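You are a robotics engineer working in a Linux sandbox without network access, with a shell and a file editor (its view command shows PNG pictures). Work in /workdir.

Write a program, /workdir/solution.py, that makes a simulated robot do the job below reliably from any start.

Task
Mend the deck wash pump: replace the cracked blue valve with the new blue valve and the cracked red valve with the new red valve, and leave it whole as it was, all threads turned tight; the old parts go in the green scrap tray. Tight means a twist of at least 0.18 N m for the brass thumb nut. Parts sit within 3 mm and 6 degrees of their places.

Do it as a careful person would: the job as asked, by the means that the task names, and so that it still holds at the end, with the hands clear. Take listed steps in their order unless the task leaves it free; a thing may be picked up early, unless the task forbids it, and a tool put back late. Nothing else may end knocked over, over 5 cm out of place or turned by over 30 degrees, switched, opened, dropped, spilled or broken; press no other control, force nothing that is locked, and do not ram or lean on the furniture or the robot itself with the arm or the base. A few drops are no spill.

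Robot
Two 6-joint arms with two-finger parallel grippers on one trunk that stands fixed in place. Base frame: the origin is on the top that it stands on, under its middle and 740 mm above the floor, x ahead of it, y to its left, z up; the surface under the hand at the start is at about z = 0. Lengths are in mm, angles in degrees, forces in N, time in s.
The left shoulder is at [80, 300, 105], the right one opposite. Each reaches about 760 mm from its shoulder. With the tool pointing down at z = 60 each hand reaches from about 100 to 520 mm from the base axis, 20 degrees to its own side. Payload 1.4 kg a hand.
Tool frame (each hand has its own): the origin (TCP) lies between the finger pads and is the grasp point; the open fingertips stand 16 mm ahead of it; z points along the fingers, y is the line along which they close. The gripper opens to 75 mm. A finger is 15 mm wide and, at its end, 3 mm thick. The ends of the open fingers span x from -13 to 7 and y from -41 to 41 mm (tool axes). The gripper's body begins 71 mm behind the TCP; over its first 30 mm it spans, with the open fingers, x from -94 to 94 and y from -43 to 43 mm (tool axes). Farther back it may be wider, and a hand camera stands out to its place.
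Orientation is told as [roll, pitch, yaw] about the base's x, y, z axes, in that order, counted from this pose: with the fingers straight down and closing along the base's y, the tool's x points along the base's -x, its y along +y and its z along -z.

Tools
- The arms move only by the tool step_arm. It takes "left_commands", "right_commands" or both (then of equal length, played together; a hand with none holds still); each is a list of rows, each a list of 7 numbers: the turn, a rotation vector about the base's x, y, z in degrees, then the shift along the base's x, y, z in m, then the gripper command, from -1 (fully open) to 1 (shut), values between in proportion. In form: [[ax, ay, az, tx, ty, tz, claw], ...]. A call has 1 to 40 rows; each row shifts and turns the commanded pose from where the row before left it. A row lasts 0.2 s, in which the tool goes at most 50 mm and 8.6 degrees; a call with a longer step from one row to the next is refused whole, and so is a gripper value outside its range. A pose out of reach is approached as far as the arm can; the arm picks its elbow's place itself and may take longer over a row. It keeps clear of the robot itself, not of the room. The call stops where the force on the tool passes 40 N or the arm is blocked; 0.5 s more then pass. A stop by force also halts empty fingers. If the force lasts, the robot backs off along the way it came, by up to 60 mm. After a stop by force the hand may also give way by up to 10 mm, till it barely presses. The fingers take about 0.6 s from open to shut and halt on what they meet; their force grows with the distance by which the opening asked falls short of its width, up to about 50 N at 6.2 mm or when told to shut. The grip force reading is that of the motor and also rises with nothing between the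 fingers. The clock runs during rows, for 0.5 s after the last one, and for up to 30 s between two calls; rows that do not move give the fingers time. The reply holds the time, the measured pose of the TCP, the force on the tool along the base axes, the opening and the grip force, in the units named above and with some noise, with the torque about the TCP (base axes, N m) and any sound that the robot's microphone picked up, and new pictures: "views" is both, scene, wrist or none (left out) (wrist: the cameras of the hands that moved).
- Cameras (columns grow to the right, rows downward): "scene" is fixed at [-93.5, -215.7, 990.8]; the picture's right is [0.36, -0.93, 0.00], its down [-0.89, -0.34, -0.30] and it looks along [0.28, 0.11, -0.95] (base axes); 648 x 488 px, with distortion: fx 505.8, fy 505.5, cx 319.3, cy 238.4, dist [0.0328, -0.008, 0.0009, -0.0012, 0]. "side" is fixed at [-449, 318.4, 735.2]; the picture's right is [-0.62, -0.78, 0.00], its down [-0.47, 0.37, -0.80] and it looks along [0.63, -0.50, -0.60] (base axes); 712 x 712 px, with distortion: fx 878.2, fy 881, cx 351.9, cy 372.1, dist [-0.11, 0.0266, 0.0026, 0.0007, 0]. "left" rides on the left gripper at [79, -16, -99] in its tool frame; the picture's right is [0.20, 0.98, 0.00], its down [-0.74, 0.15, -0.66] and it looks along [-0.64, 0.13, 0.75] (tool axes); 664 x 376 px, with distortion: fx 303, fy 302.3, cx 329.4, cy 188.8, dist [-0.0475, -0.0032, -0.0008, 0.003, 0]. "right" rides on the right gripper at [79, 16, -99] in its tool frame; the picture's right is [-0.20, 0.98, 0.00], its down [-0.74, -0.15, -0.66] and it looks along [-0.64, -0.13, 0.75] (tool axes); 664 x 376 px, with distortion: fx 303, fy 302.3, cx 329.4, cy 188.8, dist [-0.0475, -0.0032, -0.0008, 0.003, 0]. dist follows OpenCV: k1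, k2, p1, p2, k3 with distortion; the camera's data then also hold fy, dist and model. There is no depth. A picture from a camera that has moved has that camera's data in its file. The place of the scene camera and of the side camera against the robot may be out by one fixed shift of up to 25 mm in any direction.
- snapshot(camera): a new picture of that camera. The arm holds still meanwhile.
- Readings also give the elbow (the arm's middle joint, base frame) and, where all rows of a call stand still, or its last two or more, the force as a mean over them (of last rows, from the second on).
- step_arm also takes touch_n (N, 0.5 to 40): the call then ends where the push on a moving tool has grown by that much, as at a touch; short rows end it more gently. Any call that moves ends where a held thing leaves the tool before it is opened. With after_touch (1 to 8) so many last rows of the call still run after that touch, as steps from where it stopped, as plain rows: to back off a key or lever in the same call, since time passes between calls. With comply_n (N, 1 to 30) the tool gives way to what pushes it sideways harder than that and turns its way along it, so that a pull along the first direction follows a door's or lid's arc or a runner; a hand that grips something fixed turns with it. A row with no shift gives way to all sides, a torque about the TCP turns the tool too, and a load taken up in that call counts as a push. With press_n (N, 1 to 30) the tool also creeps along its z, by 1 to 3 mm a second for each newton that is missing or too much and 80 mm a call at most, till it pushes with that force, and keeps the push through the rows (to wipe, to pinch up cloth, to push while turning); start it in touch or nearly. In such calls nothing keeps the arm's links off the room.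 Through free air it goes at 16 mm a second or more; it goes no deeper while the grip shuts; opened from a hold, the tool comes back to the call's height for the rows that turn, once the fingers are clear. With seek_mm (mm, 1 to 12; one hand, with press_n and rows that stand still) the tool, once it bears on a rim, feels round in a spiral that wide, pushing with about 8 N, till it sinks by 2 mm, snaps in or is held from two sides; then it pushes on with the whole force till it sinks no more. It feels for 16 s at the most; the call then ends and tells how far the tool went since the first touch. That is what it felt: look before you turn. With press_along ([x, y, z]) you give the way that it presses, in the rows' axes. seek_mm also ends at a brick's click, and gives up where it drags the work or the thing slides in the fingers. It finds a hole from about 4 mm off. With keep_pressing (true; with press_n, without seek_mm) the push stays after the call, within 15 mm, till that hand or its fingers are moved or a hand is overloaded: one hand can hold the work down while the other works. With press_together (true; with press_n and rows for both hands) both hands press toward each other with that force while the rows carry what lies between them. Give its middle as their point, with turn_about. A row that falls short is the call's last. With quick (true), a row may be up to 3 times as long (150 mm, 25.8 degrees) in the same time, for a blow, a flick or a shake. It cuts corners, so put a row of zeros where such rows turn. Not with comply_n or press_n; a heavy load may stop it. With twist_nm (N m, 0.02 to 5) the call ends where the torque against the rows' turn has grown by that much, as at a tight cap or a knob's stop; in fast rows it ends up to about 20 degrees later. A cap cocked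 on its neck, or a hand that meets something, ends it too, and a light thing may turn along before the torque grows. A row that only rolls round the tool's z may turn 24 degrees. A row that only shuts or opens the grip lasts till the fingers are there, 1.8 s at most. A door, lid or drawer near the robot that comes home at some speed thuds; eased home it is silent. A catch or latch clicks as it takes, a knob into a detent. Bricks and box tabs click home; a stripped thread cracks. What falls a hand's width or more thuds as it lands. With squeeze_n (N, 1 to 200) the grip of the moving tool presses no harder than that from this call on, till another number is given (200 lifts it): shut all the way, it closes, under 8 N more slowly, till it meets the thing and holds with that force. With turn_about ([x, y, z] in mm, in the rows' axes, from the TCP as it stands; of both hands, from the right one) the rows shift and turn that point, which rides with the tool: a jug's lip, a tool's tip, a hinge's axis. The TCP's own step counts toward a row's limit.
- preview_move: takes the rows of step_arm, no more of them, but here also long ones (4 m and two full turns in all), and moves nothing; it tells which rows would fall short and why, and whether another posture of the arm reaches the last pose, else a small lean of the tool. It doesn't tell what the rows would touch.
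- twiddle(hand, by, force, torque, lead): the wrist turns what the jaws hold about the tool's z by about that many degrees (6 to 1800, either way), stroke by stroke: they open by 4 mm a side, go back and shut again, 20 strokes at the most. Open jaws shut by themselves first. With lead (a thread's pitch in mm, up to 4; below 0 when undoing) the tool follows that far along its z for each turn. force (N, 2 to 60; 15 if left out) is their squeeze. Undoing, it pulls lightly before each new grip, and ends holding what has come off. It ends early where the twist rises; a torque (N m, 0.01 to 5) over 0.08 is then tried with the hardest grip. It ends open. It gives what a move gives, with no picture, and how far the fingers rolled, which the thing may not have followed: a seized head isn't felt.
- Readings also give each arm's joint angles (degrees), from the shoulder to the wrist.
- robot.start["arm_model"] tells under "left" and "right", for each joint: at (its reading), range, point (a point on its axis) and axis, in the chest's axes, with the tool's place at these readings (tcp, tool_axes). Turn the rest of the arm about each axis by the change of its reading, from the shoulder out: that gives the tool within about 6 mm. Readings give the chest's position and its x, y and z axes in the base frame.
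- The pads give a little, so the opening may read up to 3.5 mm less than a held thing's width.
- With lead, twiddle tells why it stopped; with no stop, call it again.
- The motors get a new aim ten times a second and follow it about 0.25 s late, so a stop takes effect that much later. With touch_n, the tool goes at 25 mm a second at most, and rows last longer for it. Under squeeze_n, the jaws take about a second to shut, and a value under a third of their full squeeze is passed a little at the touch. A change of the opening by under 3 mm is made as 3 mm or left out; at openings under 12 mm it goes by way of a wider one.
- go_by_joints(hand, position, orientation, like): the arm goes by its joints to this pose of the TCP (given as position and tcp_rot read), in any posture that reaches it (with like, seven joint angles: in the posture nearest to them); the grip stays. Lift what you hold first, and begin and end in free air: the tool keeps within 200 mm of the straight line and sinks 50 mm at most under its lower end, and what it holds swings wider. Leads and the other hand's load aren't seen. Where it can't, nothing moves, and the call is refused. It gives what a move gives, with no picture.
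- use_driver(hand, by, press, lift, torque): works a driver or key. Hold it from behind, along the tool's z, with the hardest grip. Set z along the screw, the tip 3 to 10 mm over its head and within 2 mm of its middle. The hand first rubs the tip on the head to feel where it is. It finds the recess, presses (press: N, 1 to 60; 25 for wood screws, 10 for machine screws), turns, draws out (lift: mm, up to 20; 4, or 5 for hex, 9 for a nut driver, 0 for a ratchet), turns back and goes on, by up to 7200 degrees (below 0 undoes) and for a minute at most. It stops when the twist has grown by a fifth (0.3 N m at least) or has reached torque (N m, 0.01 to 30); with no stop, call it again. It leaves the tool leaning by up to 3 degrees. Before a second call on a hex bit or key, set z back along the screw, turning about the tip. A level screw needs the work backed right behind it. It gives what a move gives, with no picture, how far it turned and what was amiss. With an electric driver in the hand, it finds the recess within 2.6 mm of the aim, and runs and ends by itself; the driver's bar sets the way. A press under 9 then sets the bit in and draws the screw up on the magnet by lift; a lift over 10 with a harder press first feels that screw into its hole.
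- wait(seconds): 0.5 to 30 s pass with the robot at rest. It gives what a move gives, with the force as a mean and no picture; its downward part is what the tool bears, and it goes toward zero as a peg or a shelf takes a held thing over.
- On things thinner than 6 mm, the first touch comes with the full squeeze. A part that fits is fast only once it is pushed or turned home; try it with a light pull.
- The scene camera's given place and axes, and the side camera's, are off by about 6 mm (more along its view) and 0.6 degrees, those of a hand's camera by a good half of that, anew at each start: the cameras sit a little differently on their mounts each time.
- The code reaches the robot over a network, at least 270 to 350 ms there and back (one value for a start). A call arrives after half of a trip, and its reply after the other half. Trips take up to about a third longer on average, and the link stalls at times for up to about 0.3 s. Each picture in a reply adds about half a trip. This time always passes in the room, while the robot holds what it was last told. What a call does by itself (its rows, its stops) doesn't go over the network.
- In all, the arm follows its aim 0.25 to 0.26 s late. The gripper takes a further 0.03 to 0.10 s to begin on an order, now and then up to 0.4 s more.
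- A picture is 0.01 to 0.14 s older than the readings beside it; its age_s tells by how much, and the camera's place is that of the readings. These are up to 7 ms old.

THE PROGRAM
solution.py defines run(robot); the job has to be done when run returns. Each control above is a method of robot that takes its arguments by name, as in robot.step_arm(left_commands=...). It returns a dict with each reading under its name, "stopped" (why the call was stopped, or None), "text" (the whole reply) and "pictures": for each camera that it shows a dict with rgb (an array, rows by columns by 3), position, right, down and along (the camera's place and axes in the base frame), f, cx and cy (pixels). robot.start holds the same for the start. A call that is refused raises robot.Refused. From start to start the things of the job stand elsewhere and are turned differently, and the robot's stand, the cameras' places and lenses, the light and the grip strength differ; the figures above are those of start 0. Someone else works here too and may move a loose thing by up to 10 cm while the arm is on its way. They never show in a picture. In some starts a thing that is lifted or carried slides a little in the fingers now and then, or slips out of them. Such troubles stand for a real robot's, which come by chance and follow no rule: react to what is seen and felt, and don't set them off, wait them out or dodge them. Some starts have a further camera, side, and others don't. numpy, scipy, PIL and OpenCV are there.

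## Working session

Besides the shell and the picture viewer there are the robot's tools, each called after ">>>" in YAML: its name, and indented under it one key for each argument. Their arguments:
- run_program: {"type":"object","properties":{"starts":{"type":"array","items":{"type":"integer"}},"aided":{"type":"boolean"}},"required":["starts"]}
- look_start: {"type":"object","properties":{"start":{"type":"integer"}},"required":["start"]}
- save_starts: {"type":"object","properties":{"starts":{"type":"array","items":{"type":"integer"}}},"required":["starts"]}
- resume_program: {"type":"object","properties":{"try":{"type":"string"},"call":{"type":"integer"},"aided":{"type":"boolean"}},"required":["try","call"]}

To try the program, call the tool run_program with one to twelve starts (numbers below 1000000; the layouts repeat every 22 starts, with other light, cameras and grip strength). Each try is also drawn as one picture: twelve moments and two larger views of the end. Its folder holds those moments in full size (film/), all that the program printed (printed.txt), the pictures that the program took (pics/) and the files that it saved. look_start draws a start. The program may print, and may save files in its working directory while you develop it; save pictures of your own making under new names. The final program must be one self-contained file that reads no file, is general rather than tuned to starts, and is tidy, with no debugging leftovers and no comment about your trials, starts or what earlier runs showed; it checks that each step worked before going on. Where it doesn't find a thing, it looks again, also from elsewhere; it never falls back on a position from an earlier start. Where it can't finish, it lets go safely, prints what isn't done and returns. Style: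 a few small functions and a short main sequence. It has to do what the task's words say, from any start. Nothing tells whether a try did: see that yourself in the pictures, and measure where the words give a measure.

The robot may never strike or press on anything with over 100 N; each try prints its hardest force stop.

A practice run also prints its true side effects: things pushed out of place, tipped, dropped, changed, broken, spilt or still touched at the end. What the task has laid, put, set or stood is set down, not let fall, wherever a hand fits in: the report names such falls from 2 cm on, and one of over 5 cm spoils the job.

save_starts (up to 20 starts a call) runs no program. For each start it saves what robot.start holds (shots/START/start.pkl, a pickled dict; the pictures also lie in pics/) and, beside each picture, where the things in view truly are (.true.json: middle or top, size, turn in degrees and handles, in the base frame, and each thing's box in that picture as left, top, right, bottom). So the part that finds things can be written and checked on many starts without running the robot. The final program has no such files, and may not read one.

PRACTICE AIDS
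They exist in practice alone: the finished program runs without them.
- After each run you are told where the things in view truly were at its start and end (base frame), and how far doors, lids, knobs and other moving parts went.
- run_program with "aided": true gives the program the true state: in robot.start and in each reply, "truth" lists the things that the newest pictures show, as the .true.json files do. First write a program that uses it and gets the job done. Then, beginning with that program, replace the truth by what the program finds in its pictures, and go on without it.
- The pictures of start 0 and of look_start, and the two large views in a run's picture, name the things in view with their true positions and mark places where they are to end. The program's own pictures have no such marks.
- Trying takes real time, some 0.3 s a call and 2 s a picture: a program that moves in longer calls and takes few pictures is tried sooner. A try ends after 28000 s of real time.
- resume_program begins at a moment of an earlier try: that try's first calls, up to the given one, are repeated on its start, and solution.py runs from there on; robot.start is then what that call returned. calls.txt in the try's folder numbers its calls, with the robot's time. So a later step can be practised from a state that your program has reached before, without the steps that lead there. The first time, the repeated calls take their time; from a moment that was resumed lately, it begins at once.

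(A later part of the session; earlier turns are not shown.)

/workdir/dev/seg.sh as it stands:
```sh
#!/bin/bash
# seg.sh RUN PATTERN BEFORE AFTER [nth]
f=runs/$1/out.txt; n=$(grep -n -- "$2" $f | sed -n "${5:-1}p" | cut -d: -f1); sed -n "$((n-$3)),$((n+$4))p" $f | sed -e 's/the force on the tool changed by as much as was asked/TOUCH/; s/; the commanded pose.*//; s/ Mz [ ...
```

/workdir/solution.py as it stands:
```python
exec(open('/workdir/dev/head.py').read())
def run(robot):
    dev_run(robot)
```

```bash
cd /workdir; cat dev/a_geo.py dev/b_model.py; ls runs/038_start152/ runs/038_start152/film
```

```text
import contextlib
import functools
import itertools
from collections import Counter, namedtuple

import cv2
import numpy as np
from scipy.optimize import least_squares
from scipy.spatial import ConvexHull
from scipy.spatial.transform import Rotation

# ---------------------------------------------------------------- poses

inv, norm = np.linalg.inv, np.linalg.norm
UP = np.array([0.0, 0.0, 1.0])
TOOL_DOWN = np.diag([-1.0, 1.0, -1.0, 1.0])


def pose_of(position=(0, 0, 0), rotation=np.eye(3)):
    pose = np.eye(4)
    pose[:3, :3], pose[:3, 3] = rotation, position
    return pose


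def shift(x=0, y=0, z=0):
    return pose_of((x, y, z))


def turn(x=0, y=0, z=0):
    return pose_of(rotation=Rotation.from_rotvec((x, y, z), degrees=True).as_matrix())


def from_twist(twist):
    """The pose for a rotation vector (degrees) followed by a shift (mm)."""
    return shift(*twist[3:]) @ turn(*twist[:3])


def to_twist(pose):
    turns = Rotation.from_matrix(pose[..., :3, :3].reshape(-1, 3, 3)).as_rotvec(degrees=True)
    return np.concatenate([turns.reshape(pose[..., :3, 3].shape), pose[..., :3, 3]], -1)


def apply(pose, points):
    return np.asarray(points, float) @ pose[:3, :3].T + pose[:3, 3]


def heading(vector):
    return np.degrees(np.arctan2(vector[1], vector[0]))


def wrap(angle, period=360):
    return (angle + period / 2) % period - period / 2


def yaw_of(pose):
    return heading(pose[:, 1]) - 90


def tilt(pose):
    return np.degrees(np.arccos(np.clip(pose[2, 2], -1, 1)))


def spread(*sigmas):
    return np.diag(np.square(np.array(sigmas, float)))


# ---------------------------------------------------------------- shapes

def prism(half_x, half_y, radius, z0, z1, bevel=0.0):
    """The corners of an upright box with rounded vertical edges and a bevelled top."""
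    steps = 8 if radius > 4 else 5
    angles = np.radians((np.arange(4 * steps) + 0.5) * 90 / steps)
    ring = np.c_[np.cos(angles), np.sin(angles)]
    core = np.sign(ring) * (half_x - radius, half_y - radius)
    levels = [(radius, z0)] + [(radius - bevel * (1 - np.cos(a)), z1 - bevel * (1 - np.sin(a)))
                               for a in np.radians([0, 30, 60, 90] if bevel else [0])]
    return np.vstack([np.c_[core + ring * r, np.full(len(ring), z)] for r, z in levels])


def cylinder(radius, z0, z1, bevel=0.0):
    return prism(radius, radius, radius, z0, z1, bevel)


def hexagon(radius, z0, z1):
    angles = np.radians(np.arange(6) * 60)
    return np.array([(radius * np.cos(a), radius * np.sin(a), z) for a in angles for z in (z0, z1)])


def box(xs, ys, zs):
    return np.array([(x, y, z) for x in xs for y in ys for z in zs], float)


def segment_distance(points, start, end):
    way = end - start
    along = np.clip(((points - start) * way).sum(-1) / (way * way).sum(-1), 0, 1)
    return norm(points - start - along[..., None] * way, axis=-1)


class Shape:
    """Convex solids, with points along their edges and along rings drawn on their level faces."""

    def __init__(self, solids, rings=(), plain=(), seamless=False):
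        self.corners = [np.array(s, float) for s in [*solids, *plain]]
        hulls = [ConvexHull(c) for c in self.corners]
        self.planes = [np.unique(h.equations.round(4), axis=0) for h in hulls]
        edges = [(*h.points[np.delete(h.simplices[i], k)], h.equations[i, :3], h.equations[j, :3], False)
                 for h in hulls[:len(solids)] for i, near in enumerate(h.neighbors) for k, j in enumerate(near)
                 if j > i and h.equations[i, :3] @ h.equations[j, :3] < 0.99999]
        seams = Counter(corner for c in self.corners for corner in set(map(tuple, c)))
        edges = [e for e in edges
                 if not (seamless and e[0][2] == e[1][2] and seams[tuple(e[0])] > 1 and seams[tuple(e[1])] > 1)]
        for x, y, z, radius in rings:
            ring = cylinder(radius, z, z) + (x, y, 0)
            facing = UP if z > 0 else -UP
            edges += [(a, b, facing, facing, True) for a, b in zip(ring[:len(ring) // 2], np.roll(ring[:len(ring) // 2], 1, 0))]
        rows = []
        for a, b, first, second, marked in edges:
            count = int(np.ceil(norm(b - a) / 2))
            sharp = marked or (first @ second < 0.6 and not seamless)
            rows += [np.r_[a + (b - a) * (i + 0.5) / count, (b - a) / count, first, second, sharp] for i in range(count)]
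        self.rows = np.array(rows).reshape(-1, 13)

    def outline(self, eye):
        """The edge points, and their steps along the edge, that face an eye at this place."""
        sight = eye - self.rows[:, :3]
        first, second = ((sight * self.rows[:, k:k + 3]).sum(1) > 0 for k in (6, 9))
        rows = self.rows[(first != second) | (first & (self.rows[:, 12] > 0))]
        return rows[:, :3], rows[:, 3:6]

    def hides(self, points, eye, margin):
        """Which points the solids, grown by the margin, hide from the eye."""
        hidden = np.zeros(len(points), bool)
        for planes in self.planes:
            start = points @ planes[:, :3].T + planes[:, 3] - margin
            rate = (eye - points) @ planes[:, :3].T + 1e-9
            crossing = -start / rate
            enter = np.where(rate < 0, crossing, 0).max(1, initial=0)
            hidden |= enter < np.where(rate > 0, crossing, 1).min(1, initial=1)
        return hidden

    def gaps(self, points, radius=0):
        """For each row of points, or of balls with this radius, about how near it comes to each solid."""
        gaps = []
        for corners, planes in zip(self.corners, self.planes):
            gap = np.maximum(corners.min(0) - points, points - corners.max(0)).max(-1)
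            near = gap < radius + 25
            gap[near] = np.maximum(gap[near], (points[near] @ planes[:, :3].T + planes[:, 3]).max(-1))
            gaps.append(gap.min(-1) - radius)
        return gaps

    def skin(self):
        """Points spread over the solids' surfaces, the closer the nearer they are to the origin."""
        points = []
        for hull in map(ConvexHull, self.corners):
            for a, b, c in hull.points[hull.simplices]:
                count = int(max(norm(b - a), norm(c - a), norm(c - b)) / 5) + 1
                points += [a + ((b - a) * i + (c - a) * j) / count for i in range(count + 1) for j in range(count + 1 - i)]
        points = np.vstack([*self.corners, points])
        cells = np.select([norm(points, axis=1) < 32, norm(points, axis=1) < 75], [5, 10], 20)[:, None]
        return points[np.unique(np.c_[points // cells, cells], axis=0, return_index=True)[1]]


# ---------------------------------------------------------------- the things, each in its own frame (mm)

STUD_X, STUD_TOP, SEAT_X, SEAT_FLOOR, BODY_TOP, HEAD_TOP = 58.0, 129.0, 23.0, 90.0, 100.0, 122.0
PORT_X, PORT_Y, PORT_Z, NUT_HEIGHT, TRAY_FLOOR = 23.0, -46.0, 88.6, 15.3, 4.0
ENDS = (-STUD_X, STUD_X)
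BODY_SOLIDS = [prism(73.9, 34.05, 6.2, 77, BODY_TOP), prism(69.5, 52.1, 0.3, 8.4, 8.6), cylinder(34.2, 8.6, 77),
               *[apply(shift(x, 0, PORT_Z) @ turn(x=90), cylinder(7.6, 34, 56.8)) for x in (-PORT_X, PORT_X)]]
HEAD_SOLIDS = [prism(73.85, 27.85, 6, 0, 22), cylinder(16.7, 22, 40, bevel=1.5)]
CLOSED_SOLIDS = BODY_SOLIDS + [solid + (0, 0, BODY_TOP) for solid in HEAD_SOLIDS]

NUT = Shape([cylinder(13.55, 6, NUT_HEIGHT), cylinder(7.5, 0, 6)], rings=[(0, 0, NUT_HEIGHT, 3.46), (0, 0, 0, 3.46)])
VALVE = Shape([cylinder(11.8, 1.8, 11.5, bevel=1), hexagon(7.2, 11.5, 24.2)], rings=[(0, 0, 11.5, 10.9)])
HEAD = Shape(HEAD_SOLIDS, rings=[(x, 0, 22, 3.46) for x in ENDS])
TRAY = Shape([prism(55, 44.7, 5.5, 0, 25)])
TRAY_WALLS = Shape([], plain=[box(xs, ys, (0, 25)) for s in (-1, 1)
                              for xs, ys in (((-55, 55), (40 * s, 45 * s)), ((50 * s, 55 * s), (-45, 45)))])
LEAFLET = Shape([[(x, y, z) for x, z in ((0, 0), (149, 262), (193, 0)) for y in (-210, 210)]])
OPEN_PUMP = Shape(BODY_SOLIDS + [cylinder(2.8, BODY_TOP, STUD_TOP) + (x, 0, 0) for x in ENDS],
                  rings=[(x, 0, BODY_TOP, 13.26) for x in (-SEAT_X, SEAT_X)])
CLOSED_PUMP = Shape(CLOSED_SOLIDS)
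WHOLE_PUMP = Shape(CLOSED_SOLIDS + [NUT.corners[0] + (x, 0, HEAD_TOP) for x in ENDS],
                   rings=[(x, 0, HEAD_TOP + NUT_HEIGHT, 3.46) for x in ENDS])

# ---------------------------------------------------------------- the robot's own shape

OPEN, FINGER_END = 75.0, 16.0
# A finger's cross sections in the tool frame: z, near x, far x, inner y, outer y.
FINGER = [(14.4, 6.2, -4.7, 0, 2.7), (0, 6.3, -17.7, 0, 5.3), (-12.5, 6.5, -29, 0.8, 7.4), (-48, 6.5, -61, 3, 22)]
POLE_AXIS = np.array([(0.0, 0, 105), (-190, 0, 700)])
POLE = Shape([], plain=[cylinder(48, 0, 42), cylinder(30, 42, 105), np.vstack([cylinder(18, 0, 0) + end for end in POLE_AXIS])])
STAND = Shape([], plain=POLE.corners + [prism(46, 115, 46, 0, 61) + (61, y, 0) for y in (-300, 300)])
WALL_Y = 440
TABLE = np.array([(x, y, 0.0) for x in range(-150, 480, 10) for y in range(-520, WALL_Y, 10)])


@functools.lru_cache(None)
def fingers(opening):
    """The gripper at this opening, in the tool frame."""
    solids, plain = [], [box((-94, 10), (-52, 52), (-80, -63))]
    for side in (-1, 1):
        cuts = [[(x, side * (y + opening / 2), z) for x, y in ((near, inner), (near, outer), (far, inner), (far, inner + 1))]
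                for z, near, far, inner, outer in FINGER]
        solids += [a + b for a, b in zip(cuts, cuts[1:])]
        plain.append(box((7, -90), side * (np.array([3, 24]) + opening / 2), (-48, -70)))
    return Shape(solids, plain=plain, seamless=True)


@functools.lru_cache(None)
def hand_skin(opening):
    """Points on the room that the gripper, its camera and the wrist take up, in the tool frame."""
    solids = [box((-94, 10), (-40, 40), (-100, -63)), box((72, 94), (-28, 28), (-120, -96)),
              cylinder(31, -250, -75) + (-44, 0, 0)]
    for side in (-1, 1):
        cuts = [box((near, far), side * (np.array([inner, outer]) + opening / 2), [z]) for z, near, far, inner, outer in FINGER]
        solids += [*map(np.vstack, zip(cuts, cuts[1:])), box((7, -92), side * (np.array([3, 24]) + opening / 2), (-48, -75))]
    return Shape([], plain=solids).skin


runs/038_start152/:
calls.txt
dbg
film
film.png
log.pkl
out.txt
pics
printed.txt
solution.py
state0.pkl
state1.pkl
state10.pkl
state11.pkl
state2.pkl
state3.pkl
state4.pkl
state5.pkl
state6.pkl
state7.pkl
state8.pkl
state9.pkl

runs/038_start152/film:
00_0s.png
01_46s.png
02_99s.png
03_194s.png
04_308s.png
05_479s.png
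06_696s.png
07_863s.png
08_1065s.png
09_1389s.png
10_1713s.png
11_2041s.png
```

View /workdir/runs/038_start152/film/11_2041s.png

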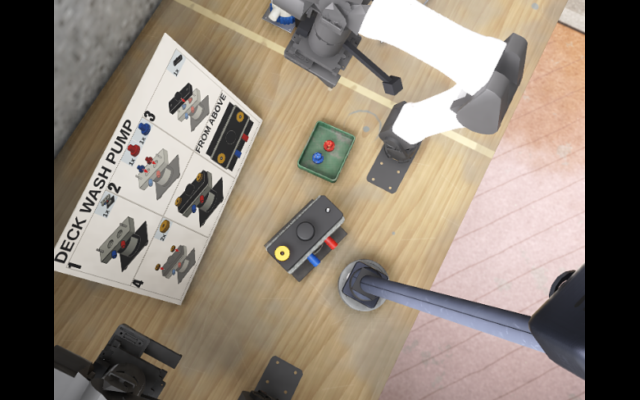

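```bash
cd /workdir; cat dev/dbg.py; cat dev/t_121.py; ls runs/038_start152/dbg | sed -n '185,196p'
```

```text
import sys; sys.path.insert(0,'/workdir/dev')
import lib,pickle,os,time,traceback
np.set_printoptions(precision=2,suppress=True,linewidth=200)
LOG=open('out.txt','w',buffering=1); NCALL=[0]; NPIC=[0]; T0=time.time(); TRUTH=[None]
def log(*a): print(*a,file=LOG)
class Rec:
    def __init__(s,robot): s.r=robot; s.start=robot.start; s.Refused=robot.Refused; s.f=open('log.pkl','wb'); s.put('start',{},robot.start)
    def put(s,n,k,r): pickle.dump((n,k,r),s.f); s.f.flush()
    def __getattr__(s,n):
        def f(**k):
            r=getattr(s.r,n)(**k); s.put(n,k,r); NCALL[0]+=1
            if r.get('truth') and n=='snapshot': TRUTH[0]=r['truth']
            h=k.get('hand') or ('left' if 'left_commands' in k else 'right'); o={a:b for a,b in k.items() if 'commands' not in a and a!='hand'}
            if n=='preview_move':
                if 'short' in r['text']: log(f"  #{NCALL[0]} preview {len(k[h+'_commands'])}",r['text'][22:150])
            elif n!='snapshot' and h+'_position' in r: log(f"  #{NCALL[0]} {n[:4]} {h[0]} {len(k.get(h+'_commands',[]))} {o or ''} t{r['time_s']} p{r[h+'_position']} F{r[h+'_ft_force']} Mz {r[h+'_wrist_torque'][2]} w{r[h+'_grip_width']}",lib.extra(r).replace('the force on the tool changed by as much as was asked; the commanded pose now lies on the row\'s line, as far along as the tool got','TOUCH')[:330])
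            return r
        return f
def DEBUG(view,text,*items,thing=None,pose=None,marks=None):
    if thing is not None and TRUTH[0]:
        c=apply(pose,(0,0,thing.height/2)); t=[t for t in TRUTH[0] if thing.name in t['name'] and 'centre' in t]
        if t: t=min(t,key=lambda t:norm(t['centre']-c)); text+=f" true {t['centre']} y{t['yaw']:.0f} t{t['tilt']} err {(c-t['centre']).round(1)}"
    NPIC[0]+=1; log(f'[d{NPIC[0]:03d} #{NCALL[0]}]',text); os.makedirs('dbg',exist_ok=True); s=2
    im=cv2.resize((255*(view.rgb/255.)**.75).astype(np.uint8),None,fx=s,fy=s,interpolation=cv2.INTER_CUBIC)
    dot=lambda u,v,c,r=10: cv2.circle(im,(int(round(((u+.5)*s-.5)*16)),int(round(((v+.5)*s-.5)*16))),r,c,-1,cv2.LINE_AA,4)
    for k,(sh,po) in enumerate(items[:1]):
        for u,v in view.contour(sh,po,items[1:])[1]: dot(u,v,(0,255,0))
    if marks:
        for (u,v),ok in zip(view.project(marks[0]),marks[1]): dot(u,v,(0,200,0) if ok else (255,0,0),30)
    cv2.imwrite(f'dbg/d{NPIC[0]:03d}.jpg',im[...,::-1],[cv2.IMWRITE_JPEG_QUALITY,85])
def keep(b,k):
    C={id(None):None,id(b.pump):'pump',id(b.tray):'tray',id(b.left):'left',id(b.right):'right'}
    pickle.dump(dict(step=k,reply={a:v for a,v in b.reply.items() if a!='pictures'},call=NCALL[0],time=b.reply['time_s'],cal=(b.calibration.values,b.calibration.covariance),model=b.reply['arm_model'],arms=[(a.opening,a.goal) for a in b.arms],bare=b.bare,
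        things=[(C[id(t.carrier)],t.local,t.last,t.grip and tuple(t.grip)) for t in b.things]),open(f'state{k}.pkl','wb')); log('KEEP',k,'at call',NCALL[0],'t',b.reply['time_s'],'real',round(time.time()-T0),'cpu',round(time.process_time()))
def restore(path,robot):
    d=pickle.load(open(path,'rb')); robot.start={**d.get('reply',{}),**robot.start,'arm_model':d['model']}; b=Bench(robot); b.calibration.values,b.calibration.covariance=d['cal']; b.bare=d['bare']
    for a,(o,g) in zip(b.arms,d['arms']): a.opening,a.goal=o,g
    b.reply={**d.get('reply',{}),**b.reply}
    for t,(c,l,la,g) in zip(b.things,d['things']): t.carrier,t.local,t.last,t.grip,t.taken=c and getattr(b,c),l,la,g and Grip(*g),l
    return b,d['step']
def dev_run(robot,state=None,last=99,steps=None):
    robot=Rec(robot); b,first=restore(state,robot) if state else (Bench(robot),0)
    try:
        for arm in b.arms*(not state): arm.draw_back()
        for k,s in list(enumerate((steps or plan)(b)))[first:last]:
            keep(b,k); log('STEP',k,s[0].__name__,s[-1].name if len(s)>2 else ''); persist(*s)
        keep(b,k+1); print('done')
    except Exception: log(traceback.format_exc()); print('FAILED step',k,traceback.format_exc()[-150:])
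    if last==99:
        for arm in b.arms: withdraw(arm)
def take(arm,thing): fetch(arm,thing,arm.bench.pump.pose@thing.home)
def dropper(height,lean,side=0):
    def drop(arm,thing):
        if arm.load is not thing: take(arm,thing)
        spot=free_spots(arm,thing)[0]
        for yaw in (0,30,-30,60):
            if arm.travel(arm.solve([pointing_down(spot+height*UP,arm.bearing(spot)+yaw)@turn(y=-lean)@turn(x=side)])[0]): break
        else: raise Trouble('no drop pose')
        thing.lose(); arm.grip(60); log('DROPPED',thing.name); arm.send(arm.still(5))
    return drop
def drop_test(b):
    n,v=b.nuts[1],b.new[0]; r=b.right
    return plan(b)[:3]+[(dropper(130,35),r,n),(dropper(90,45,15),r,n),(dropper(150,20),r,n),(take,r,n),(park,r,n),(dropper(130,30),r,v),(dropper(90,45,15),r,v),(dropper(150,20),r,v),(take,r,v),(park,r,v)]
SLIP={}; _send=Arm.send
def send(arm,rows,**o):
    t=arm.load
    if t is not None and t.name in SLIP and not o:
        way=np.cumsum([norm(r[3:6])*1000 for r in rows]); k=np.searchsorted(way,SLIP[t.name])
        if k<len(rows):
            del SLIP[t.name]; t.lose(); c=1-2*(t.grip.width+5)/OPEN; log('DROPPED',t.name,arm.pose[:3,3])
            _send(arm,rows[:k]+[r[:6]+[c] for r in rows[k:k+3]]+[[0.]*6+[c]]*3); arm.goal=arm.told; _send(arm,arm.still(2)); t.last[:3,3]=apply(arm.pose,t.taken[:3,3]); log('DROP at',arm.pose[:3,3])
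            raise Trouble(f'the {t.name} has left the fingers')
        SLIP[t.name]-=way[-1]
    return _send(arm,rows,**o)
Arm.send=send
def slipping(step,d):
    armed=[d]
    def f(arm,thing):
        if armed: SLIP[thing.name]=armed.pop()
        step(arm,thing); SLIP.clear()
    f.__name__=f'{step.__name__} slip {d:.0f}'
    return f
def head_test(b):
    rng=np.random.default_rng(int(abs(b.robot.start['left_position'][0])*10)); l=b.left
    return plan(b)[:4]+[(slipping(s,rng.uniform(30,450)),l,b.head) for s in (park,mount)*3]
import os,sys,glob,re; os.makedirs('/tmp/off',exist_ok=True); os.chdir('/tmp/off'); exec(open('/workdir/dev/head.py').read())
run='033_start121'; L=lib.load(run); B,_=restore(f'/workdir/runs/{run}/state8.pkl',type('R',(),{'start':L[0][2]})()); arm=B.right; v=B.new[1]; v.grip=v.grips[0]
v.put(shift(83.8,-175.4)@turn(z=-128))
for i in range(269): B.reply.update(L[i][2])
print(L[269][2]['text'])
print(arm.errors)
for n in list(range(269,342,4)):
    k,r=L[n][1],L[n][2]; R=np.array(k['right_commands']); T=arm.told.copy(); P=[]
    for w in R: T[:3,:3]=turn(*w[:3])[:3,:3]@T[:3,:3]; T[:3,3]+=w[3:6]*1000; P.append(T.copy())
    m=re.search(r'\(row (\d+)',r['text']); j=int(m.group(1))-1
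    q=arm.joints.solve(P,np.r_[np.zeros(18)]); g=arm.gaps(q[[j,-1]],19,v)
    print(n,len(R),j,P[j][:3,3].round(),q[j].round(),'end',q[-1].round(),'lean',np.degrees(np.arcsin(-P[-1][2,:2])).round(),g[0,-25:].round()[[0,1,2,3,4,10]],g[0,-10:].round()[[0,1,3,5,6,8]])
print(arm.joints.points,arm.joints.foot)
d185.jpg
d186.jpg
d187.jpg
d188.jpg
d189.jpg
d190.jpg
d191.jpg
d192.jpg
d193.jpg
d194.jpg
d195.jpg
d196.jpg
```

View /workdir/runs/038_start152/dbg/d191.jpg

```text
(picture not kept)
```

```bash
cd /workdir; W=190 bash dev/seg.sh 038_start152 'has left the fingers' 8 40 | cut -c1-190
```

```text
  #470 step r 2  t958.1 p[256.3, -74.9, 21.5] F[0.2, 0.2, -1.0] w41.6 
[d186 #471] thumb nut 0.35 28 col 0.89 t0 d [-1.46 -0.26 -0.15] true [261.0, -80.0, 8.0] y-57 t0 err [-0.9 -0.3 -1.3]
  #472 step r 2 {'touch_n': 8} t960.1 p[255.5, -74.0, 22.0] F[0.7, -0.2, 0.1] w41.6 
grasp miss [ 0.08 -0.11 -0.25 -1.11 -0.25 -0.45] lean [-0. -0.] lift 105
  #473 step r 1 {'squeeze_n': 25} t962.0 p[255.3, -74.4, 22.4] F[0.0, -0.3, 0.0] w27.0 
  #474 step r 16  t966.0 p[253.9, -76.0, 122.8] F[0.3, -0.5, -0.4] w27.0 
  #476 step r 23  t969.6 p[179.5, -74.2, 180.7] F[0.6, 0.2, 0.3] w15.0 heard: thud | stopped in row 12 (right hand): the held thing left the tool
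  #477 wait r 0 {'seconds': 1} t971.4 p[179.4, -74.0, 180.6] F[0.2, 0.3, 0.4] w0.0 
TROUBLE the thumb nut has left the fingers
  #478 step r 1  t972.6 p[179.4, -74.0, 180.6] F[0.0, 0.1, -0.4] w41.9 
  #479 step r 2  t973.9 p[179.2, -73.8, 183.5] F[-0.4, -1.1, -1.1] w41.9 
  #480 step r 1  t975.1 p[179.2, -73.8, 183.6] F[-0.3, -0.6, -0.3] w74.9 
  #483 step r 6  t978.9 p[204.0, -179.3, 197.9] F[0.3, 0.7, 0.5] w74.9 
[d187 #484] bare
[d188 #484] thumb nut 0.00 0 col 0.00 t0 d [0. 0. 0.] true [133.0, -76.0, 22.0] y-47 t90 err [ -5.9  -5.2 113.4]
[d189 #484] thumb nut 0.31 4 col 0.49 t0 d [2.12 5.77 0.65] true [133.0, -76.0, 22.0] y-47 t90 err [ 5.5  1.3 -5.1]
[d190 #484] thumb nut 0.42 6 col 0.59 t45 d [2.03 6.82 0.87] true [133.0, -76.0, 22.0] y-47 t90 err [ 5.2  0.8 -1.8]
[d191 #484] thumb nut 0.56 10 col 0.53 t90 d [14.54  7.65  0.32] true [133.0, -76.0, 22.0] y-47 t90 err [ 4.5 -1.8  0.4]
[d192 #484] thumb nut 0.31 4 col 0.53 t180 d [0.83 9.39 1.13] true [133.0, -76.0, 22.0] y-47 t90 err [ 4.2  5.  -4.6]
[d193 #484] thumb nut 0.35 4 col 0.61 t30 d [6.09 9.63 0.87] true [133.0, -76.0, 22.0] y-47 t90 err [ 6.4  1.4 -2.2]
[d194 #484] thumb nut 0.38 6 col 0.61 t150 d [7.71 0.57 0.71] true [133.0, -76.0, 22.0] y-47 t90 err [ 6.5 -0.1  0.7]
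  #486 step r 28  t989.1 p[164.6, -110.8, 206.5] F[-0.5, -0.7, -0.4] w74.9 
[d195 #487] bare
[d196 #487] thumb nut 0.26 11 col 0.00 t0 d [1.46 1.13 0.  ] true [162.0, 28.0, 130.0] y-29 t0 err [ -33.4 -108.     5.4]
  #489 step r 31  t997.5 p[178.3, -73.9, 199.0] F[-0.6, -0.4, -0.3] w74.9 
[d197 #490] bare
[d198 #490] thumb nut 0.12 6 col 0.00 t0 d [-0.64 -2.85 -0.  ] true [133.0, -76.0, 22.0] y-47 t90 err [ -6.5  -8.  113.3]
  #492 step r 27  t1005.0 p[262.4, -219.2, 204.4] F[-0.4, -0.5, -1.5] w74.9 
[d199 #493] bare
[d200 #493] thumb nut 0.00 0 col 0.00 t0 d [0. 0. 0.] true [133.0, -76.0, 22.0] y-47 t90 err [ -5.9  -5.2 113.4]
  #495 step r 13  t1009.7 p[17.4, -84.1, 206.6] F[0.6, 0.3, 0.9] w74.9 
[d201 #496] bare
[d202 #496] thumb nut 0.14 7 col 0.00 t0 d [-4.3  -4.17 -0.  ] true [133.0, -76.0, 22.0] y-47 t90 err [-10.2  -9.3 113.3]
  #498 step r 28  t1017.4 p[28.8, -116.9, 199.7] F[0.1, 0.5, -0.4] w74.9 
[d203 #499] bare
[d204 #499] thumb nut 0.00 0 col 0.00 t0 d [ 1.42 -2.12 -0.  ] true [133.0, -76.0, 22.0] y-47 t90 err [ -4.5  -7.3 113.3]
  #501 step r 39  t1027.3 p[247.1, -299.6, 198.3] F[0.5, -0.8, 0.4] w74.9 
[d205 #502] bare
[d206 #502] thumb nut 0.00 0 col 0.00 t0 d [0. 0. 0.] true [133.0, -76.0, 22.0] y-47 t90 err [ -5.9  -5.2 113.4]
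  #504 step r 31  t1035.6 p[197.3, -47.7, 204.1] F[-0.1, -0.8, 0.2] w74.9 
[d207 #505] bare
[d208 #505] thumb nut 0.09 2 col 0.00 t0 d [-3.7  5.9  0. ] true [162.0, 28.0, 130.0] y-29 t0 err [ -38.6 -103.3    5.4]
  #507 step r 11  t1039.9 p[280.9, -304.8, 206.7] F[0.7, 0.5, 0.4] w74.9 
[d209 #508] bare
[d210 #508] thumb nut 0.00 0 col 0.00 t0 d [0. 0. 0.] true [133.0, -76.0, 22.0] y-47 t90 err [ -5.9  -5.2 113.4]
  #510 step r 22  t1046.4 p[-112.9, -164.9, 206.2] F[-1.2, -0.3, -0.2] w74.9 
[d211 #511] bare
[d212 #511] thumb nut 0.00 0 col 0.00 t0 d [0. 0. 0.] true [133.0, -76.0, 22.0] y-47 t90 err [ -5.9  -5.2 113.4]
[d213 #511] thumb nut 0.17 4 col 0.77 t0 d [-2.05 -2.39 -0.41] true [133.0, -76.0, 22.0] y-47 t90 err [ 7.2  9.5 -6.2]
```

```bash
cd /workdir; cat dev/build.py; cat dev/top.py; cat dev/d_find.py; python dev/build.py; wc -l final.py; grep -n -i -E 'log\(|DEBUG|truth|open\(|trial|earlier' final.py | head
```

```text
import re
out=open('/workdir/dev/top.py').read()
for i,f in enumerate(('a_geo','b_model','c_view','d_find','e_cal','f_arm','g_bench','h_job')):
    out+=open(f'/workdir/dev/{f}.py').read().strip('\n')+'\n\n\n'
out=re.sub(r'(?m)^ *(DEBUG|log)\(.*\n','',out).rstrip('\n')+'\n'
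open('/workdir/final.py','w').write(out); compile(out,'final','exec'); print(out.count('\n'),'lines, longest',max(map(len,out.split('\n'))))
"""Mend the deck wash pump: nuts off, head off, both valves changed, head on, nuts tight.

Things are found by fitting their known shapes to the edges in the hand cameras' pictures. Each sight
of the pump also refines the arms' calibration. Each step checks its result and is taken up again, from
where things then stand, if it has gone wrong.
"""

def hunt(view, shape, guess, covariance, others=()):
    """The best fit when the guess may be far off, by ever narrower rounds of random guesses."""
    best, random = Fit(guess), np.random.default_rng(0)
    for scale, radius, slack, count, tries in ((1.3, 100, 4, 100, 8), (0.7, 40, 3, 30, 4), (0.4, 12, 2, 20, 3)):
        twists = random.multivariate_normal(np.zeros(6), covariance * scale ** 2, count)
        guesses = [best.pose] + [best.pose @ from_twist(twist) for twist in twists]
        best = max(best, search(view, shape, guesses, covariance, radius, others, slack, tries), key=Fit.merit)
    return best


def find_pump(view):
    """The whole pump's fit in a distant picture, tried at each likely pair of hose ports or of nuts."""
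    def spots(colour, z):
        return [place for place, area in view.blobs(colour, z) if 60 < area < 1200 and norm(place[:2]) < 450]

    pairs = [(a, b, PORT_Y) for a in spots("red", PORT_Z) for b in spots("blue", PORT_Z) if abs(norm(a - b) - 2 * PORT_X) < 12]
    nuts = spots("brass", HEAD_TOP + 12)
    pairs += [(a, b, 0) for a in nuts for b in nuts if abs(norm(a - b) - 2 * STUD_X) < 12]
    guesses = [shift(*(a + b)[:2] / 2) @ turn(z=heading(a - b) + flip) @ shift(y=-y) for a, b, y in pairs
               for flip in ((0, 180) if y else (0,))]
    guesses = [g @ turn(z=yaw) for g in guesses for yaw in (-5, 0, 5)] or [np.eye(4)]
    return search(view, WHOLE_PUMP, guesses, spread(0.3, 0.3, 5, 15, 15, 1), 12, slack=1, tries=6)




def find_leaflet(view):
    """Where the leaflet stands behind the pump: the pose with no table showing on its face, but just outside it."""
    def table_share(points):
        points = (np.array(points) @ poses[:, :3, :3].transpose(0, 2, 1) + poses[:, None, :3, 3]).reshape(-1, 3)
        seen, share = view.sees(points), np.full(len(points), 0.3)
        share[seen] = view.sample(wood, points[seen])
        return share.reshape(len(poses), -1).mean(1)

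    def frame(margin):
        slope = np.array([0.57, 0, 1])
        return ([(0, y, 0) - margin * (slope if margin < 0 else np.eye(3)[0]) for y in range(-200, 201, 40)]
                + [slope * z + (0, side * (210 + margin), 0) for z in range(10, 200, 40) for side in (-1, 1)])

    wood = cv2.blur(view.table_mask(TABLE[view.sees(TABLE) & (TABLE[:, 0] < 250)]) * 1.0, (3, 3))
    poses = np.array([shift(x, y) @ turned for turned in (turn(z=yaw) for yaw in range(-30, 31, 3))
                      for x in range(230, 470, 10) for y in range(-220, 221, 15)])
    return poses[np.argmax(table_share(frame(12) + frame(25)) - table_share(frame(-10) + frame(-25)))]
1737 lines, longest 128
1737 final.py
242:        self.hues = -np.diff(np.log(cv2.GaussianBlur(self.smooth, (0, 0), 0.6) + 6), axis=2)
```

```bash
cd /workdir; python - <<'E'
import re
s=open('dev/d_find.py').read(); open('dev/d_find.py','w').write(re.sub(r'\n{4,}','\n\n\n',s))
E
python dev/build.py; cp final.py solution.py; cp final.py dev/final_039.py; cat dev/c_view.py dev/e_cal.py
```

```text
1735 lines, longest 128
# ---------------------------------------------------------------- pictures

class View:
    """An undistorted picture with its camera's pose and the things known to stand in the way."""

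    def __init__(self, picture):
        self.lens = np.array([[picture["f"], 0, picture["cx"]],
                              [0, picture.get("fy", picture["f"]), picture["cy"]], [0, 0, 1]], float)
        self.size = picture["rgb"].shape[1::-1]
        maps = cv2.initUndistortRectifyMap(self.lens, np.array(picture.get("dist", np.zeros(5)), float), None,
                                           self.lens, self.size, cv2.CV_32FC1)
        self.rgb = cv2.remap(np.ascontiguousarray(picture["rgb"]), *maps, cv2.INTER_CUBIC, borderMode=cv2.BORDER_REPLICATE)
        self.smooth = cv2.GaussianBlur(self.rgb.astype(np.float32), (0, 0), 0.6)
        self.hues = -np.diff(np.log(cv2.GaussianBlur(self.smooth, (0, 0), 0.6) + 6), axis=2)
        axes = Rotation.from_matrix(np.c_[picture["right"], picture["down"], picture["along"]]).as_matrix()
        self.told = self.camera = pose_of(picture["position"], axes)
        self.blockers = []

    def project(self, points):
        local = apply(inv(self.camera), points)
        return (local / np.maximum(local[..., 2:], 1e-3)) @ self.lens[:2].T

    def at_height(self, pixels, z):
        rays = np.c_[pixels, np.ones(len(pixels))] @ (self.camera[:3, :3] @ inv(self.lens)).T
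        return self.camera[:3, 3] + rays * (z - self.camera[2, 3]) / np.minimum(rays[:, 2:], -1e-3)

    @functools.lru_cache(8)
    def mask(self, colour):
        """Where the picture has this colour."""
        (warm, yellow), pale = self.hues.transpose(2, 0, 1), self.smooth.min(2)
        return {"glare": (pale > 140) & (yellow < 0.12) | (pale > 80) & (yellow < -0.17) | (self.smooth[..., :2].min(2) > 240),
                "red": (warm > 0.48) & (yellow < 0.1 + 0.4 * warm) & (yellow > -0.2),
                "blue": (warm < -0.12) & (yellow < -0.22) & (warm + yellow < -0.45),
                "green": (warm < -0.07) & (yellow > 0.03) & (self.smooth[..., 1] > 30),
                "grey": (np.abs(warm + yellow) < 0.27) | (self.smooth.max(2) < 80),
                "brass": (warm > -0.1) & (warm < 0.5) & (yellow > 0.62)}[colour]

    def table_mask(self, places):
        """Where the picture has the colour of the wood that prevails at these places."""
        hues = self.sample(self.hues, places)
        warm, yellow = np.median(hues[hues[:, 1] >= np.percentile(hues[:, 1], 55)], 0)
        return (np.abs(self.hues[..., 0] - warm) < 0.14) & (np.abs(self.hues[..., 1] - 1.15 * yellow) < 0.7 * yellow)

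    def sample(self, image, points):
        columns, rows = np.round(self.project(points)).astype(int).T
        return image[rows, columns]

    def blobs(self, colour, z):
        """The patches of this colour as (place at the height z, area in square mm)."""
        _, _, stats, middles = cv2.connectedComponentsWithStats(self.mask(colour).astype(np.uint8))
        kept = 1 + np.flatnonzero(stats[1:, 4] >= 5)
        places = self.at_height(middles[kept], z)
        return zip(places, stats[kept, 4] * (apply(inv(self.camera), places)[:, 2] / self.lens[0, 0]) ** 2)

    def sees(self, points, others=(), margin=-0.3, border=4):
        """Which points lie in the picture and are hidden neither by the blockers nor by the others."""
        pixels = self.project(points)
        seen = np.all((pixels > border) & (pixels < np.array(self.size) - 1 - border), 1)
        for things, grow in ((others, margin), (self.blockers, 1.2)):
            for shape, pose in things:
                back = inv(pose)
                seen[seen] = ~shape.hides(apply(back, points[seen]), apply(back, self.camera[:3, 3]), grow)
        return seen

    def overlap(self, shape, pose, colour, others):
        """How well (0 to 1) the shape's picture and the coloured patch there agree, where both can be seen."""
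        drawn = np.zeros(self.size[::-1], np.uint8)
        for corners in shape.corners:
            pixels = np.clip(self.project(apply(pose, corners)), -2000, 2000)
            cv2.fillConvexPoly(drawn, cv2.convexHull(pixels.round().astype(np.int32)), 1)
        size = np.sqrt(drawn.sum())
        around = cv2.dilate(drawn, np.ones((int(size / 2) + 1,) * 2))
        rows, columns = (k[::int(size ** 2 / 600) + 1] for k in np.nonzero(around))
        seen = self.sees(self.at_height(np.c_[columns, rows], apply(pose, shape.skin)[:, 2].mean() + 3), others)
        drawn, coloured, glare = (image[rows, columns][seen] for image in (drawn > 0, self.mask(colour), self.mask("glare")))
        coloured = coloured & (drawn | (colour != "grey"))
        return (drawn & coloured).sum() / (np.maximum(coloured, drawn * (1 - 0.75 * glare)).sum() + 5)

    def contour(self, shape, pose, others):
        """The shape's visible edge points (in its own frame), their pixels, normals and weights."""
        points, steps = shape.outline(apply(inv(pose), self.camera[:3, 3]))
        seen = self.sees(apply(pose, points), [(shape, pose), *others])
        points, steps = points[seen], steps[seen]
        pixels = self.project(apply(pose, points))
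        along = self.project(apply(pose, points + steps)) - pixels
        length = norm(along, axis=1) + 1e-9
        return points, pixels, along[:, ::-1] * (1, -1) / length[:, None], np.minimum(length / 4, 1.5)

    def nearest_edges(self, pixels, normals, reach):
        """How far along each normal the likeliest edge lies, and how clear (0 to 1) it is."""
        steps = np.arange(-reach - 1.5, reach + 1.6, 0.5)
        line = pixels[:, None] + normals[:, None] * steps[:, None]
        side = normals[:, None, ::-1] * (1, -1)
        left, middle, right = (cv2.remap(self.smooth, (line + k * side).astype(np.float32), None, cv2.INTER_LINEAR,
                                         borderMode=cv2.BORDER_REPLICATE) for k in (-1, 0, 1))
        profile = (left + middle + right) / 3
        across = norm(profile[:, 2:] - profile[:, :-2], axis=2)
        along = norm(right - left, axis=2)[:, 2:-2] / 2
        before, here, after = across[:, :-2], across[:, 1:-1], across[:, 2:]
        clear = np.maximum(here - along, 0) / (4 + 0.04 * profile[:, 2:-2].mean(2))
        clear = np.where((here >= before) & (here > after), clear ** 2 / (1 + clear ** 2), 0)
        best = np.arange(len(pixels)), np.argmax(clear * here ** 0.3 * np.exp(-(steps[2:-2] / reach) ** 2), 1)
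        fraction = (before - after)[best] / np.minimum((before - 2 * here + after)[best], -1e-6) / 2
        return steps[2:-2][best[1]] + 0.5 * np.clip(fraction, -1, 1), clear[best]

    @functools.lru_cache(4)
    def direction_maps(self, slack):
        """For eight directions, how clear an edge that faces that way is within the slack of each pixel."""
        soft = cv2.GaussianBlur(self.smooth, (0, 0), 0.7)
        dx, dy = (cv2.Sobel(soft, -1, *order) / 8 for order in ((1, 0), (0, 1)))
        xx, yy, xy = (dx * dx).sum(2), (dy * dy).sum(2), (dx * dy).sum(2)
        angle, power = np.arctan2(2 * xy, xx - yy) / 2, (xx + yy) / (4 + 0.04 * soft.mean(2)) ** 2
        maps = [(power / (1 + power) * np.cos(angle - k * np.pi / 8) ** 8).astype(np.float32) for k in range(8)]
        near = [cv2.dilate(m, np.ones((2 * slack + 1,) * 2)) for m in maps]
        return [cv2.GaussianBlur(m, (0, 0), 0.4 * slack) - 0.7 * cv2.blur(m, (10 * slack + 5,) * 2) for m in near]


class Fit:
    """A shape's pose found in a picture, the information in it, and the share and amount of edge that agrees."""

    def __init__(self, pose, information=np.zeros((6, 6)), share=0.0, amount=0.0):
        self.pose, self.information, self.share, self.amount = pose, information, share, amount

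    def merit(self):
        return self.share * self.amount


def refine(view, shape, guess, covariance, others=(), reaches=(5, 3, 2, 1.5), start=None):
    """Pull the shape's edges onto the picture's, held to the guess by its covariance (a twist in its own frame)."""
    pose, prior = guess if start is None else start, inv(covariance)
    for reach in reaches:
        points, pixels, normals, length = view.contour(shape, pose, others)
        if len(points) < 8:
            return Fit(guess)
        offsets, clear = view.nearest_edges(pixels, normals, reach)
        targets = pixels + normals * offsets[:, None]
        for _ in range(3):
            relative = inv(view.camera) @ pose
            local = apply(relative, points)
            flat = local[:, :2] / local[:, 2:]
            errors = ((targets - flat * view.lens.diagonal()[:2] - view.lens[:2, 2]) * normals).sum(1)
            pull = normals * view.lens.diagonal()[:2] / local[:, 2:]
            pull = np.c_[pull, -(pull * flat).sum(1)] @ relative[:3, :3]
            slope = np.c_[np.radians(np.cross(points, pull)), pull]
            agree = clear / (1 + (errors / (0.5 * reach)) ** 2) ** 2
            weighted = slope.T * agree * length / (0.6 * reach) ** 2
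            information = weighted @ slope
            step = np.linalg.solve(information + prior, weighted @ errors - prior @ to_twist(inv(guess) @ pose))
            pose = pose @ from_twist(step)
    amount = (agree * length).sum()
    return Fit(pose, information, amount / length.sum(), amount)


def search(view, shape, guesses, covariance, radius, others=(), slack=2, tries=4, judge=Fit.merit, upright=False):
    """Slide each guess's outline over the picture by up to the radius (px), and refine the best matches.

    The covariance is about the shape's own axes or, if upright, about those of the base."""
    pad = radius + 5
    maps = [np.pad(m, pad) for m in view.direction_maps(slack)]
    found = []
    for guess in guesses:
        _, pixels, normals, length = view.contour(shape, guess, others)
        if len(pixels) < 8:
            continue
        picks = np.searchsorted(np.cumsum(length), (np.arange(120) + 0.5) / 120 * length.sum())
        bins = np.round(np.arctan2(normals[picks, 1], normals[picks, 0]) * 8 / np.pi).astype(int) % 8
        score = sum(maps[b][v:v + 2 * radius + 1:slack, u:u + 2 * radius + 1:slack]
                    for b, (u, v) in zip(bins, np.round(pixels[picks]).astype(int) + 5))
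        row, column = np.unravel_index(score.argmax(), score.shape)
        found.append((score.max(), guess, pixels.mean(0), np.array([column, row]) * slack - radius))
    fits = []
    for _, guess, middle, slide in sorted(found, key=lambda f: -f[0])[:tries]:
        axes = np.kron(np.eye(2), guess[:3, :3] if upright else np.eye(3))
        own = axes.T @ covariance @ axes
        fits.append(refine(view, shape, slid(view, guess, own, middle, slide), own, others, (2 * slack + 2, 4, 3, 2, 1.5)))
    return max(fits, key=judge, default=Fit(guesses[0]))


def slid(view, pose, covariance, middle, slide):
    """The likeliest change of the pose that moves its picture, round the middle pixel, by the slide."""
    depth = apply(inv(view.camera), pose[:3, 3])[2]
    pixels = middle + 25 * np.array([(1, 0), (-1, 0), (0, 1), (0, -1)])
    points = apply(inv(pose) @ view.camera, np.c_[pixels, np.ones(4)] @ inv(view.lens).T * depth)

    def misfit(twist):
        moved = view.project(apply(pose @ from_twist(twist), points))
        return np.r_[(moved - pixels - slide).ravel(), np.linalg.solve(np.linalg.cholesky(covariance), twist)]

    return pose @ from_twist(least_squares(misfit, np.zeros(6), max_nfev=6).x)


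# ---------------------------------------------------------------- where the hands truly are

class Joints:
    """An arm's kinematics in the base frame."""

    def __init__(self, model, chest):
        self.used = [i for i, axis in enumerate(model["axis"]) if any(axis)]
        self.at, self.range, axes, points = (np.array(model[key], float)[self.used] for key in ("at", "range", "axis", "point"))
        axes, self.points = axes / norm(axes, axis=1, keepdims=True), points + chest
        self.foot, self.sense = self.points[0] * (1, 1, 0), axes[0, 2]
        self.tool = pose_of(model["tcp"] + chest, Rotation.from_matrix(np.transpose(model["tool_axes"])).as_matrix())
        self.screws = np.zeros((6, 4, 4))
        self.screws[:, :3, :3], self.screws[:, :3, 3] = np.cross(np.eye(3), axes[:, None]), np.cross(self.points, axes)

    def links(self, angles):
        """How each link has moved from where the model tells it."""
        turns = np.radians(angles - self.at)[..., None, None]
        moves = np.eye(4) + np.sin(turns) * self.screws + (1 - np.cos(turns)) * (self.screws @ self.screws)
        return list(itertools.accumulate(np.moveaxis(moves, -3, 0), np.matmul))

    def forward(self, angles):
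        return self.links(angles)[-1] @ self.tool

    def bent(self, angles, errors):
        """The tool's true pose at these readings, given six joint offsets, three joints' sag and a shift."""
        reach = (norm(self.forward(angles)[..., :2, 3] - self.foot[:2], axis=-1) - 280) / 100
        lean = (180 - angles[..., 1:4].sum(-1)) / 20
        true = angles + errors[:6]
        true[..., 1:4] += np.stack([reach, reach, lean], -1) * errors[6:9]
        return shift(*errors[9:12] + (self.tool - self.forward(self.at + errors[:6]))[:3, 3]) @ self.forward(true)

    def correction(self, angles, errors):
        return self.bent(angles, errors) @ inv(self.forward(angles))

    def solve(self, poses, errors):
        """The readings at which the tool truly has these poses, elbow up; far out of range where there are none."""
        poses = np.asarray(poses)
        bearing = heading((poses @ (-44, 0, -166, 1))[:, :3].T - self.foot[:, None])
        angles = np.tile([0.0, 0, 115, 65, 90, 0], (len(poses), 1))
        angles[:, 0], angles[:, 5] = self.sense * bearing, self.sense * wrap(bearing - heading(-poses[:, :, 0].T))
        nudges, back = np.vstack([np.zeros(6), np.eye(6) * 0.01]), inv(poses)[:, None]
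        busy = np.arange(len(poses))
        for _ in range(14):
            misses = to_twist(back[busy] @ self.bent(angles[busy, None] + nudges, errors))
            slope = (misses[:, 1:] - misses[:, :1]) / 0.01
            step = np.linalg.solve(slope @ slope.transpose(0, 2, 1) + 1e-6 * np.eye(6), slope @ misses[:, 0, :, None])[..., 0]
            angles[busy] -= step * 30 / np.maximum(np.abs(step).max(1, keepdims=True), 30)
            busy = busy[norm(misses[:, 0], axis=1) > 0.3]
            if not len(busy):
                break
        angles[busy] = 180
        return angles

    def slack(self, angles):
        """By how many degrees the joints stay inside their ranges."""
        return np.minimum(angles - self.range[:, 0], self.range[:, 1] - angles).min(-1)


class Calibration:
    """A Kalman filter for both arms' joint errors and camera mounts and for the pump's place."""

    MEAN = np.array([0.4, 0.2, 0.1, 0, 0, 0, 0.12, 0.08, 0, 0, 0, -3.5] + [0] * 6)
    SIGMA = np.array([0.7, 0.5, 0.5, 2.5, 2, 3, 0.1, 0.1, 0.1, 2.5, 2.5, 1.5, 0.25, 0.25, 0.25, 3, 3, 3])
    DRIFT = spread(*([0.03] * 6 + [0] * 12) * 2, 0.05, 0.1, 0.1)
    PLAY = spread(0.1, 0.1, 0.12, 0.35, 0.35, 0.3)

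    def __init__(self, joints):
        self.joints = joints
        self.values = np.r_[self.MEAN, self.MEAN, 0, 0, 0]
        self.covariance = spread(*self.SIGMA, *self.SIGMA, 0, 0, 0)

    def move_pump(self, pose, doubt):
        """Let the pump stand about here, give or take so many millimetres more."""
        self.values[-3:] = heading(pose[:, 0]), *pose[:2, 3]
        self.covariance[-3:, -3:] += spread(doubt / 3, doubt, doubt)

    def errors(self, side, values=None):
        return (self.values if values is None else values)[18 * (side == "left"):][:18]

    def pump(self, values=None):
        yaw, x, y = (self.values if values is None else values)[-3:]
        return shift(x, y) @ turn(z=yaw)

    def camera(self, side, angles, told, values=None):
        errors = self.errors(side, values)
        return self.joints[side].correction(angles, errors) @ told @ from_twist(errors[12:])

    def slopes(self, function):
        """A function of the values and its derivatives by them."""
        here = function(self.values)
        return here, np.array([function(self.values + d) - here for d in np.eye(len(self.values)) * 1e-3]).T / 1e-3

    def expect(self, predict, tool):
        """The covariance of the pump's predicted pose in a camera, and the part of it that is the joints' play."""
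        back = inv(predict(self.values))
        _, slope = self.slopes(lambda values: to_twist(back @ predict(values)))
        offset = inv(tool) @ self.pump()
        lever = np.array([to_twist(inv(offset) @ from_twist(d) @ offset) for d in np.eye(6) * 1e-3]).T / 1e-3
        play = lever @ self.PLAY @ lever.T
        return slope @ self.covariance @ slope.T + play, play

    def add(self, predict, seen, noise):
        """Take in a pose seen in a camera, given how the values predict it."""
        before, prior = self.values, self.covariance + self.DRIFT
        for _ in range(3):
            miss, slope = self.slopes(lambda values: to_twist(inv(seen) @ predict(values)))
            miss = miss + slope @ (before - self.values)
            total = slope @ prior @ slope.T + noise
            gain = prior @ slope.T @ inv(total + noise * max(miss @ inv(total) @ miss / 15 - 1, 0))
            self.values = before - gain @ miss
        self.covariance = prior - gain @ slope @ prior
        self.covariance = (self.covariance + self.covariance.T) / 2
```

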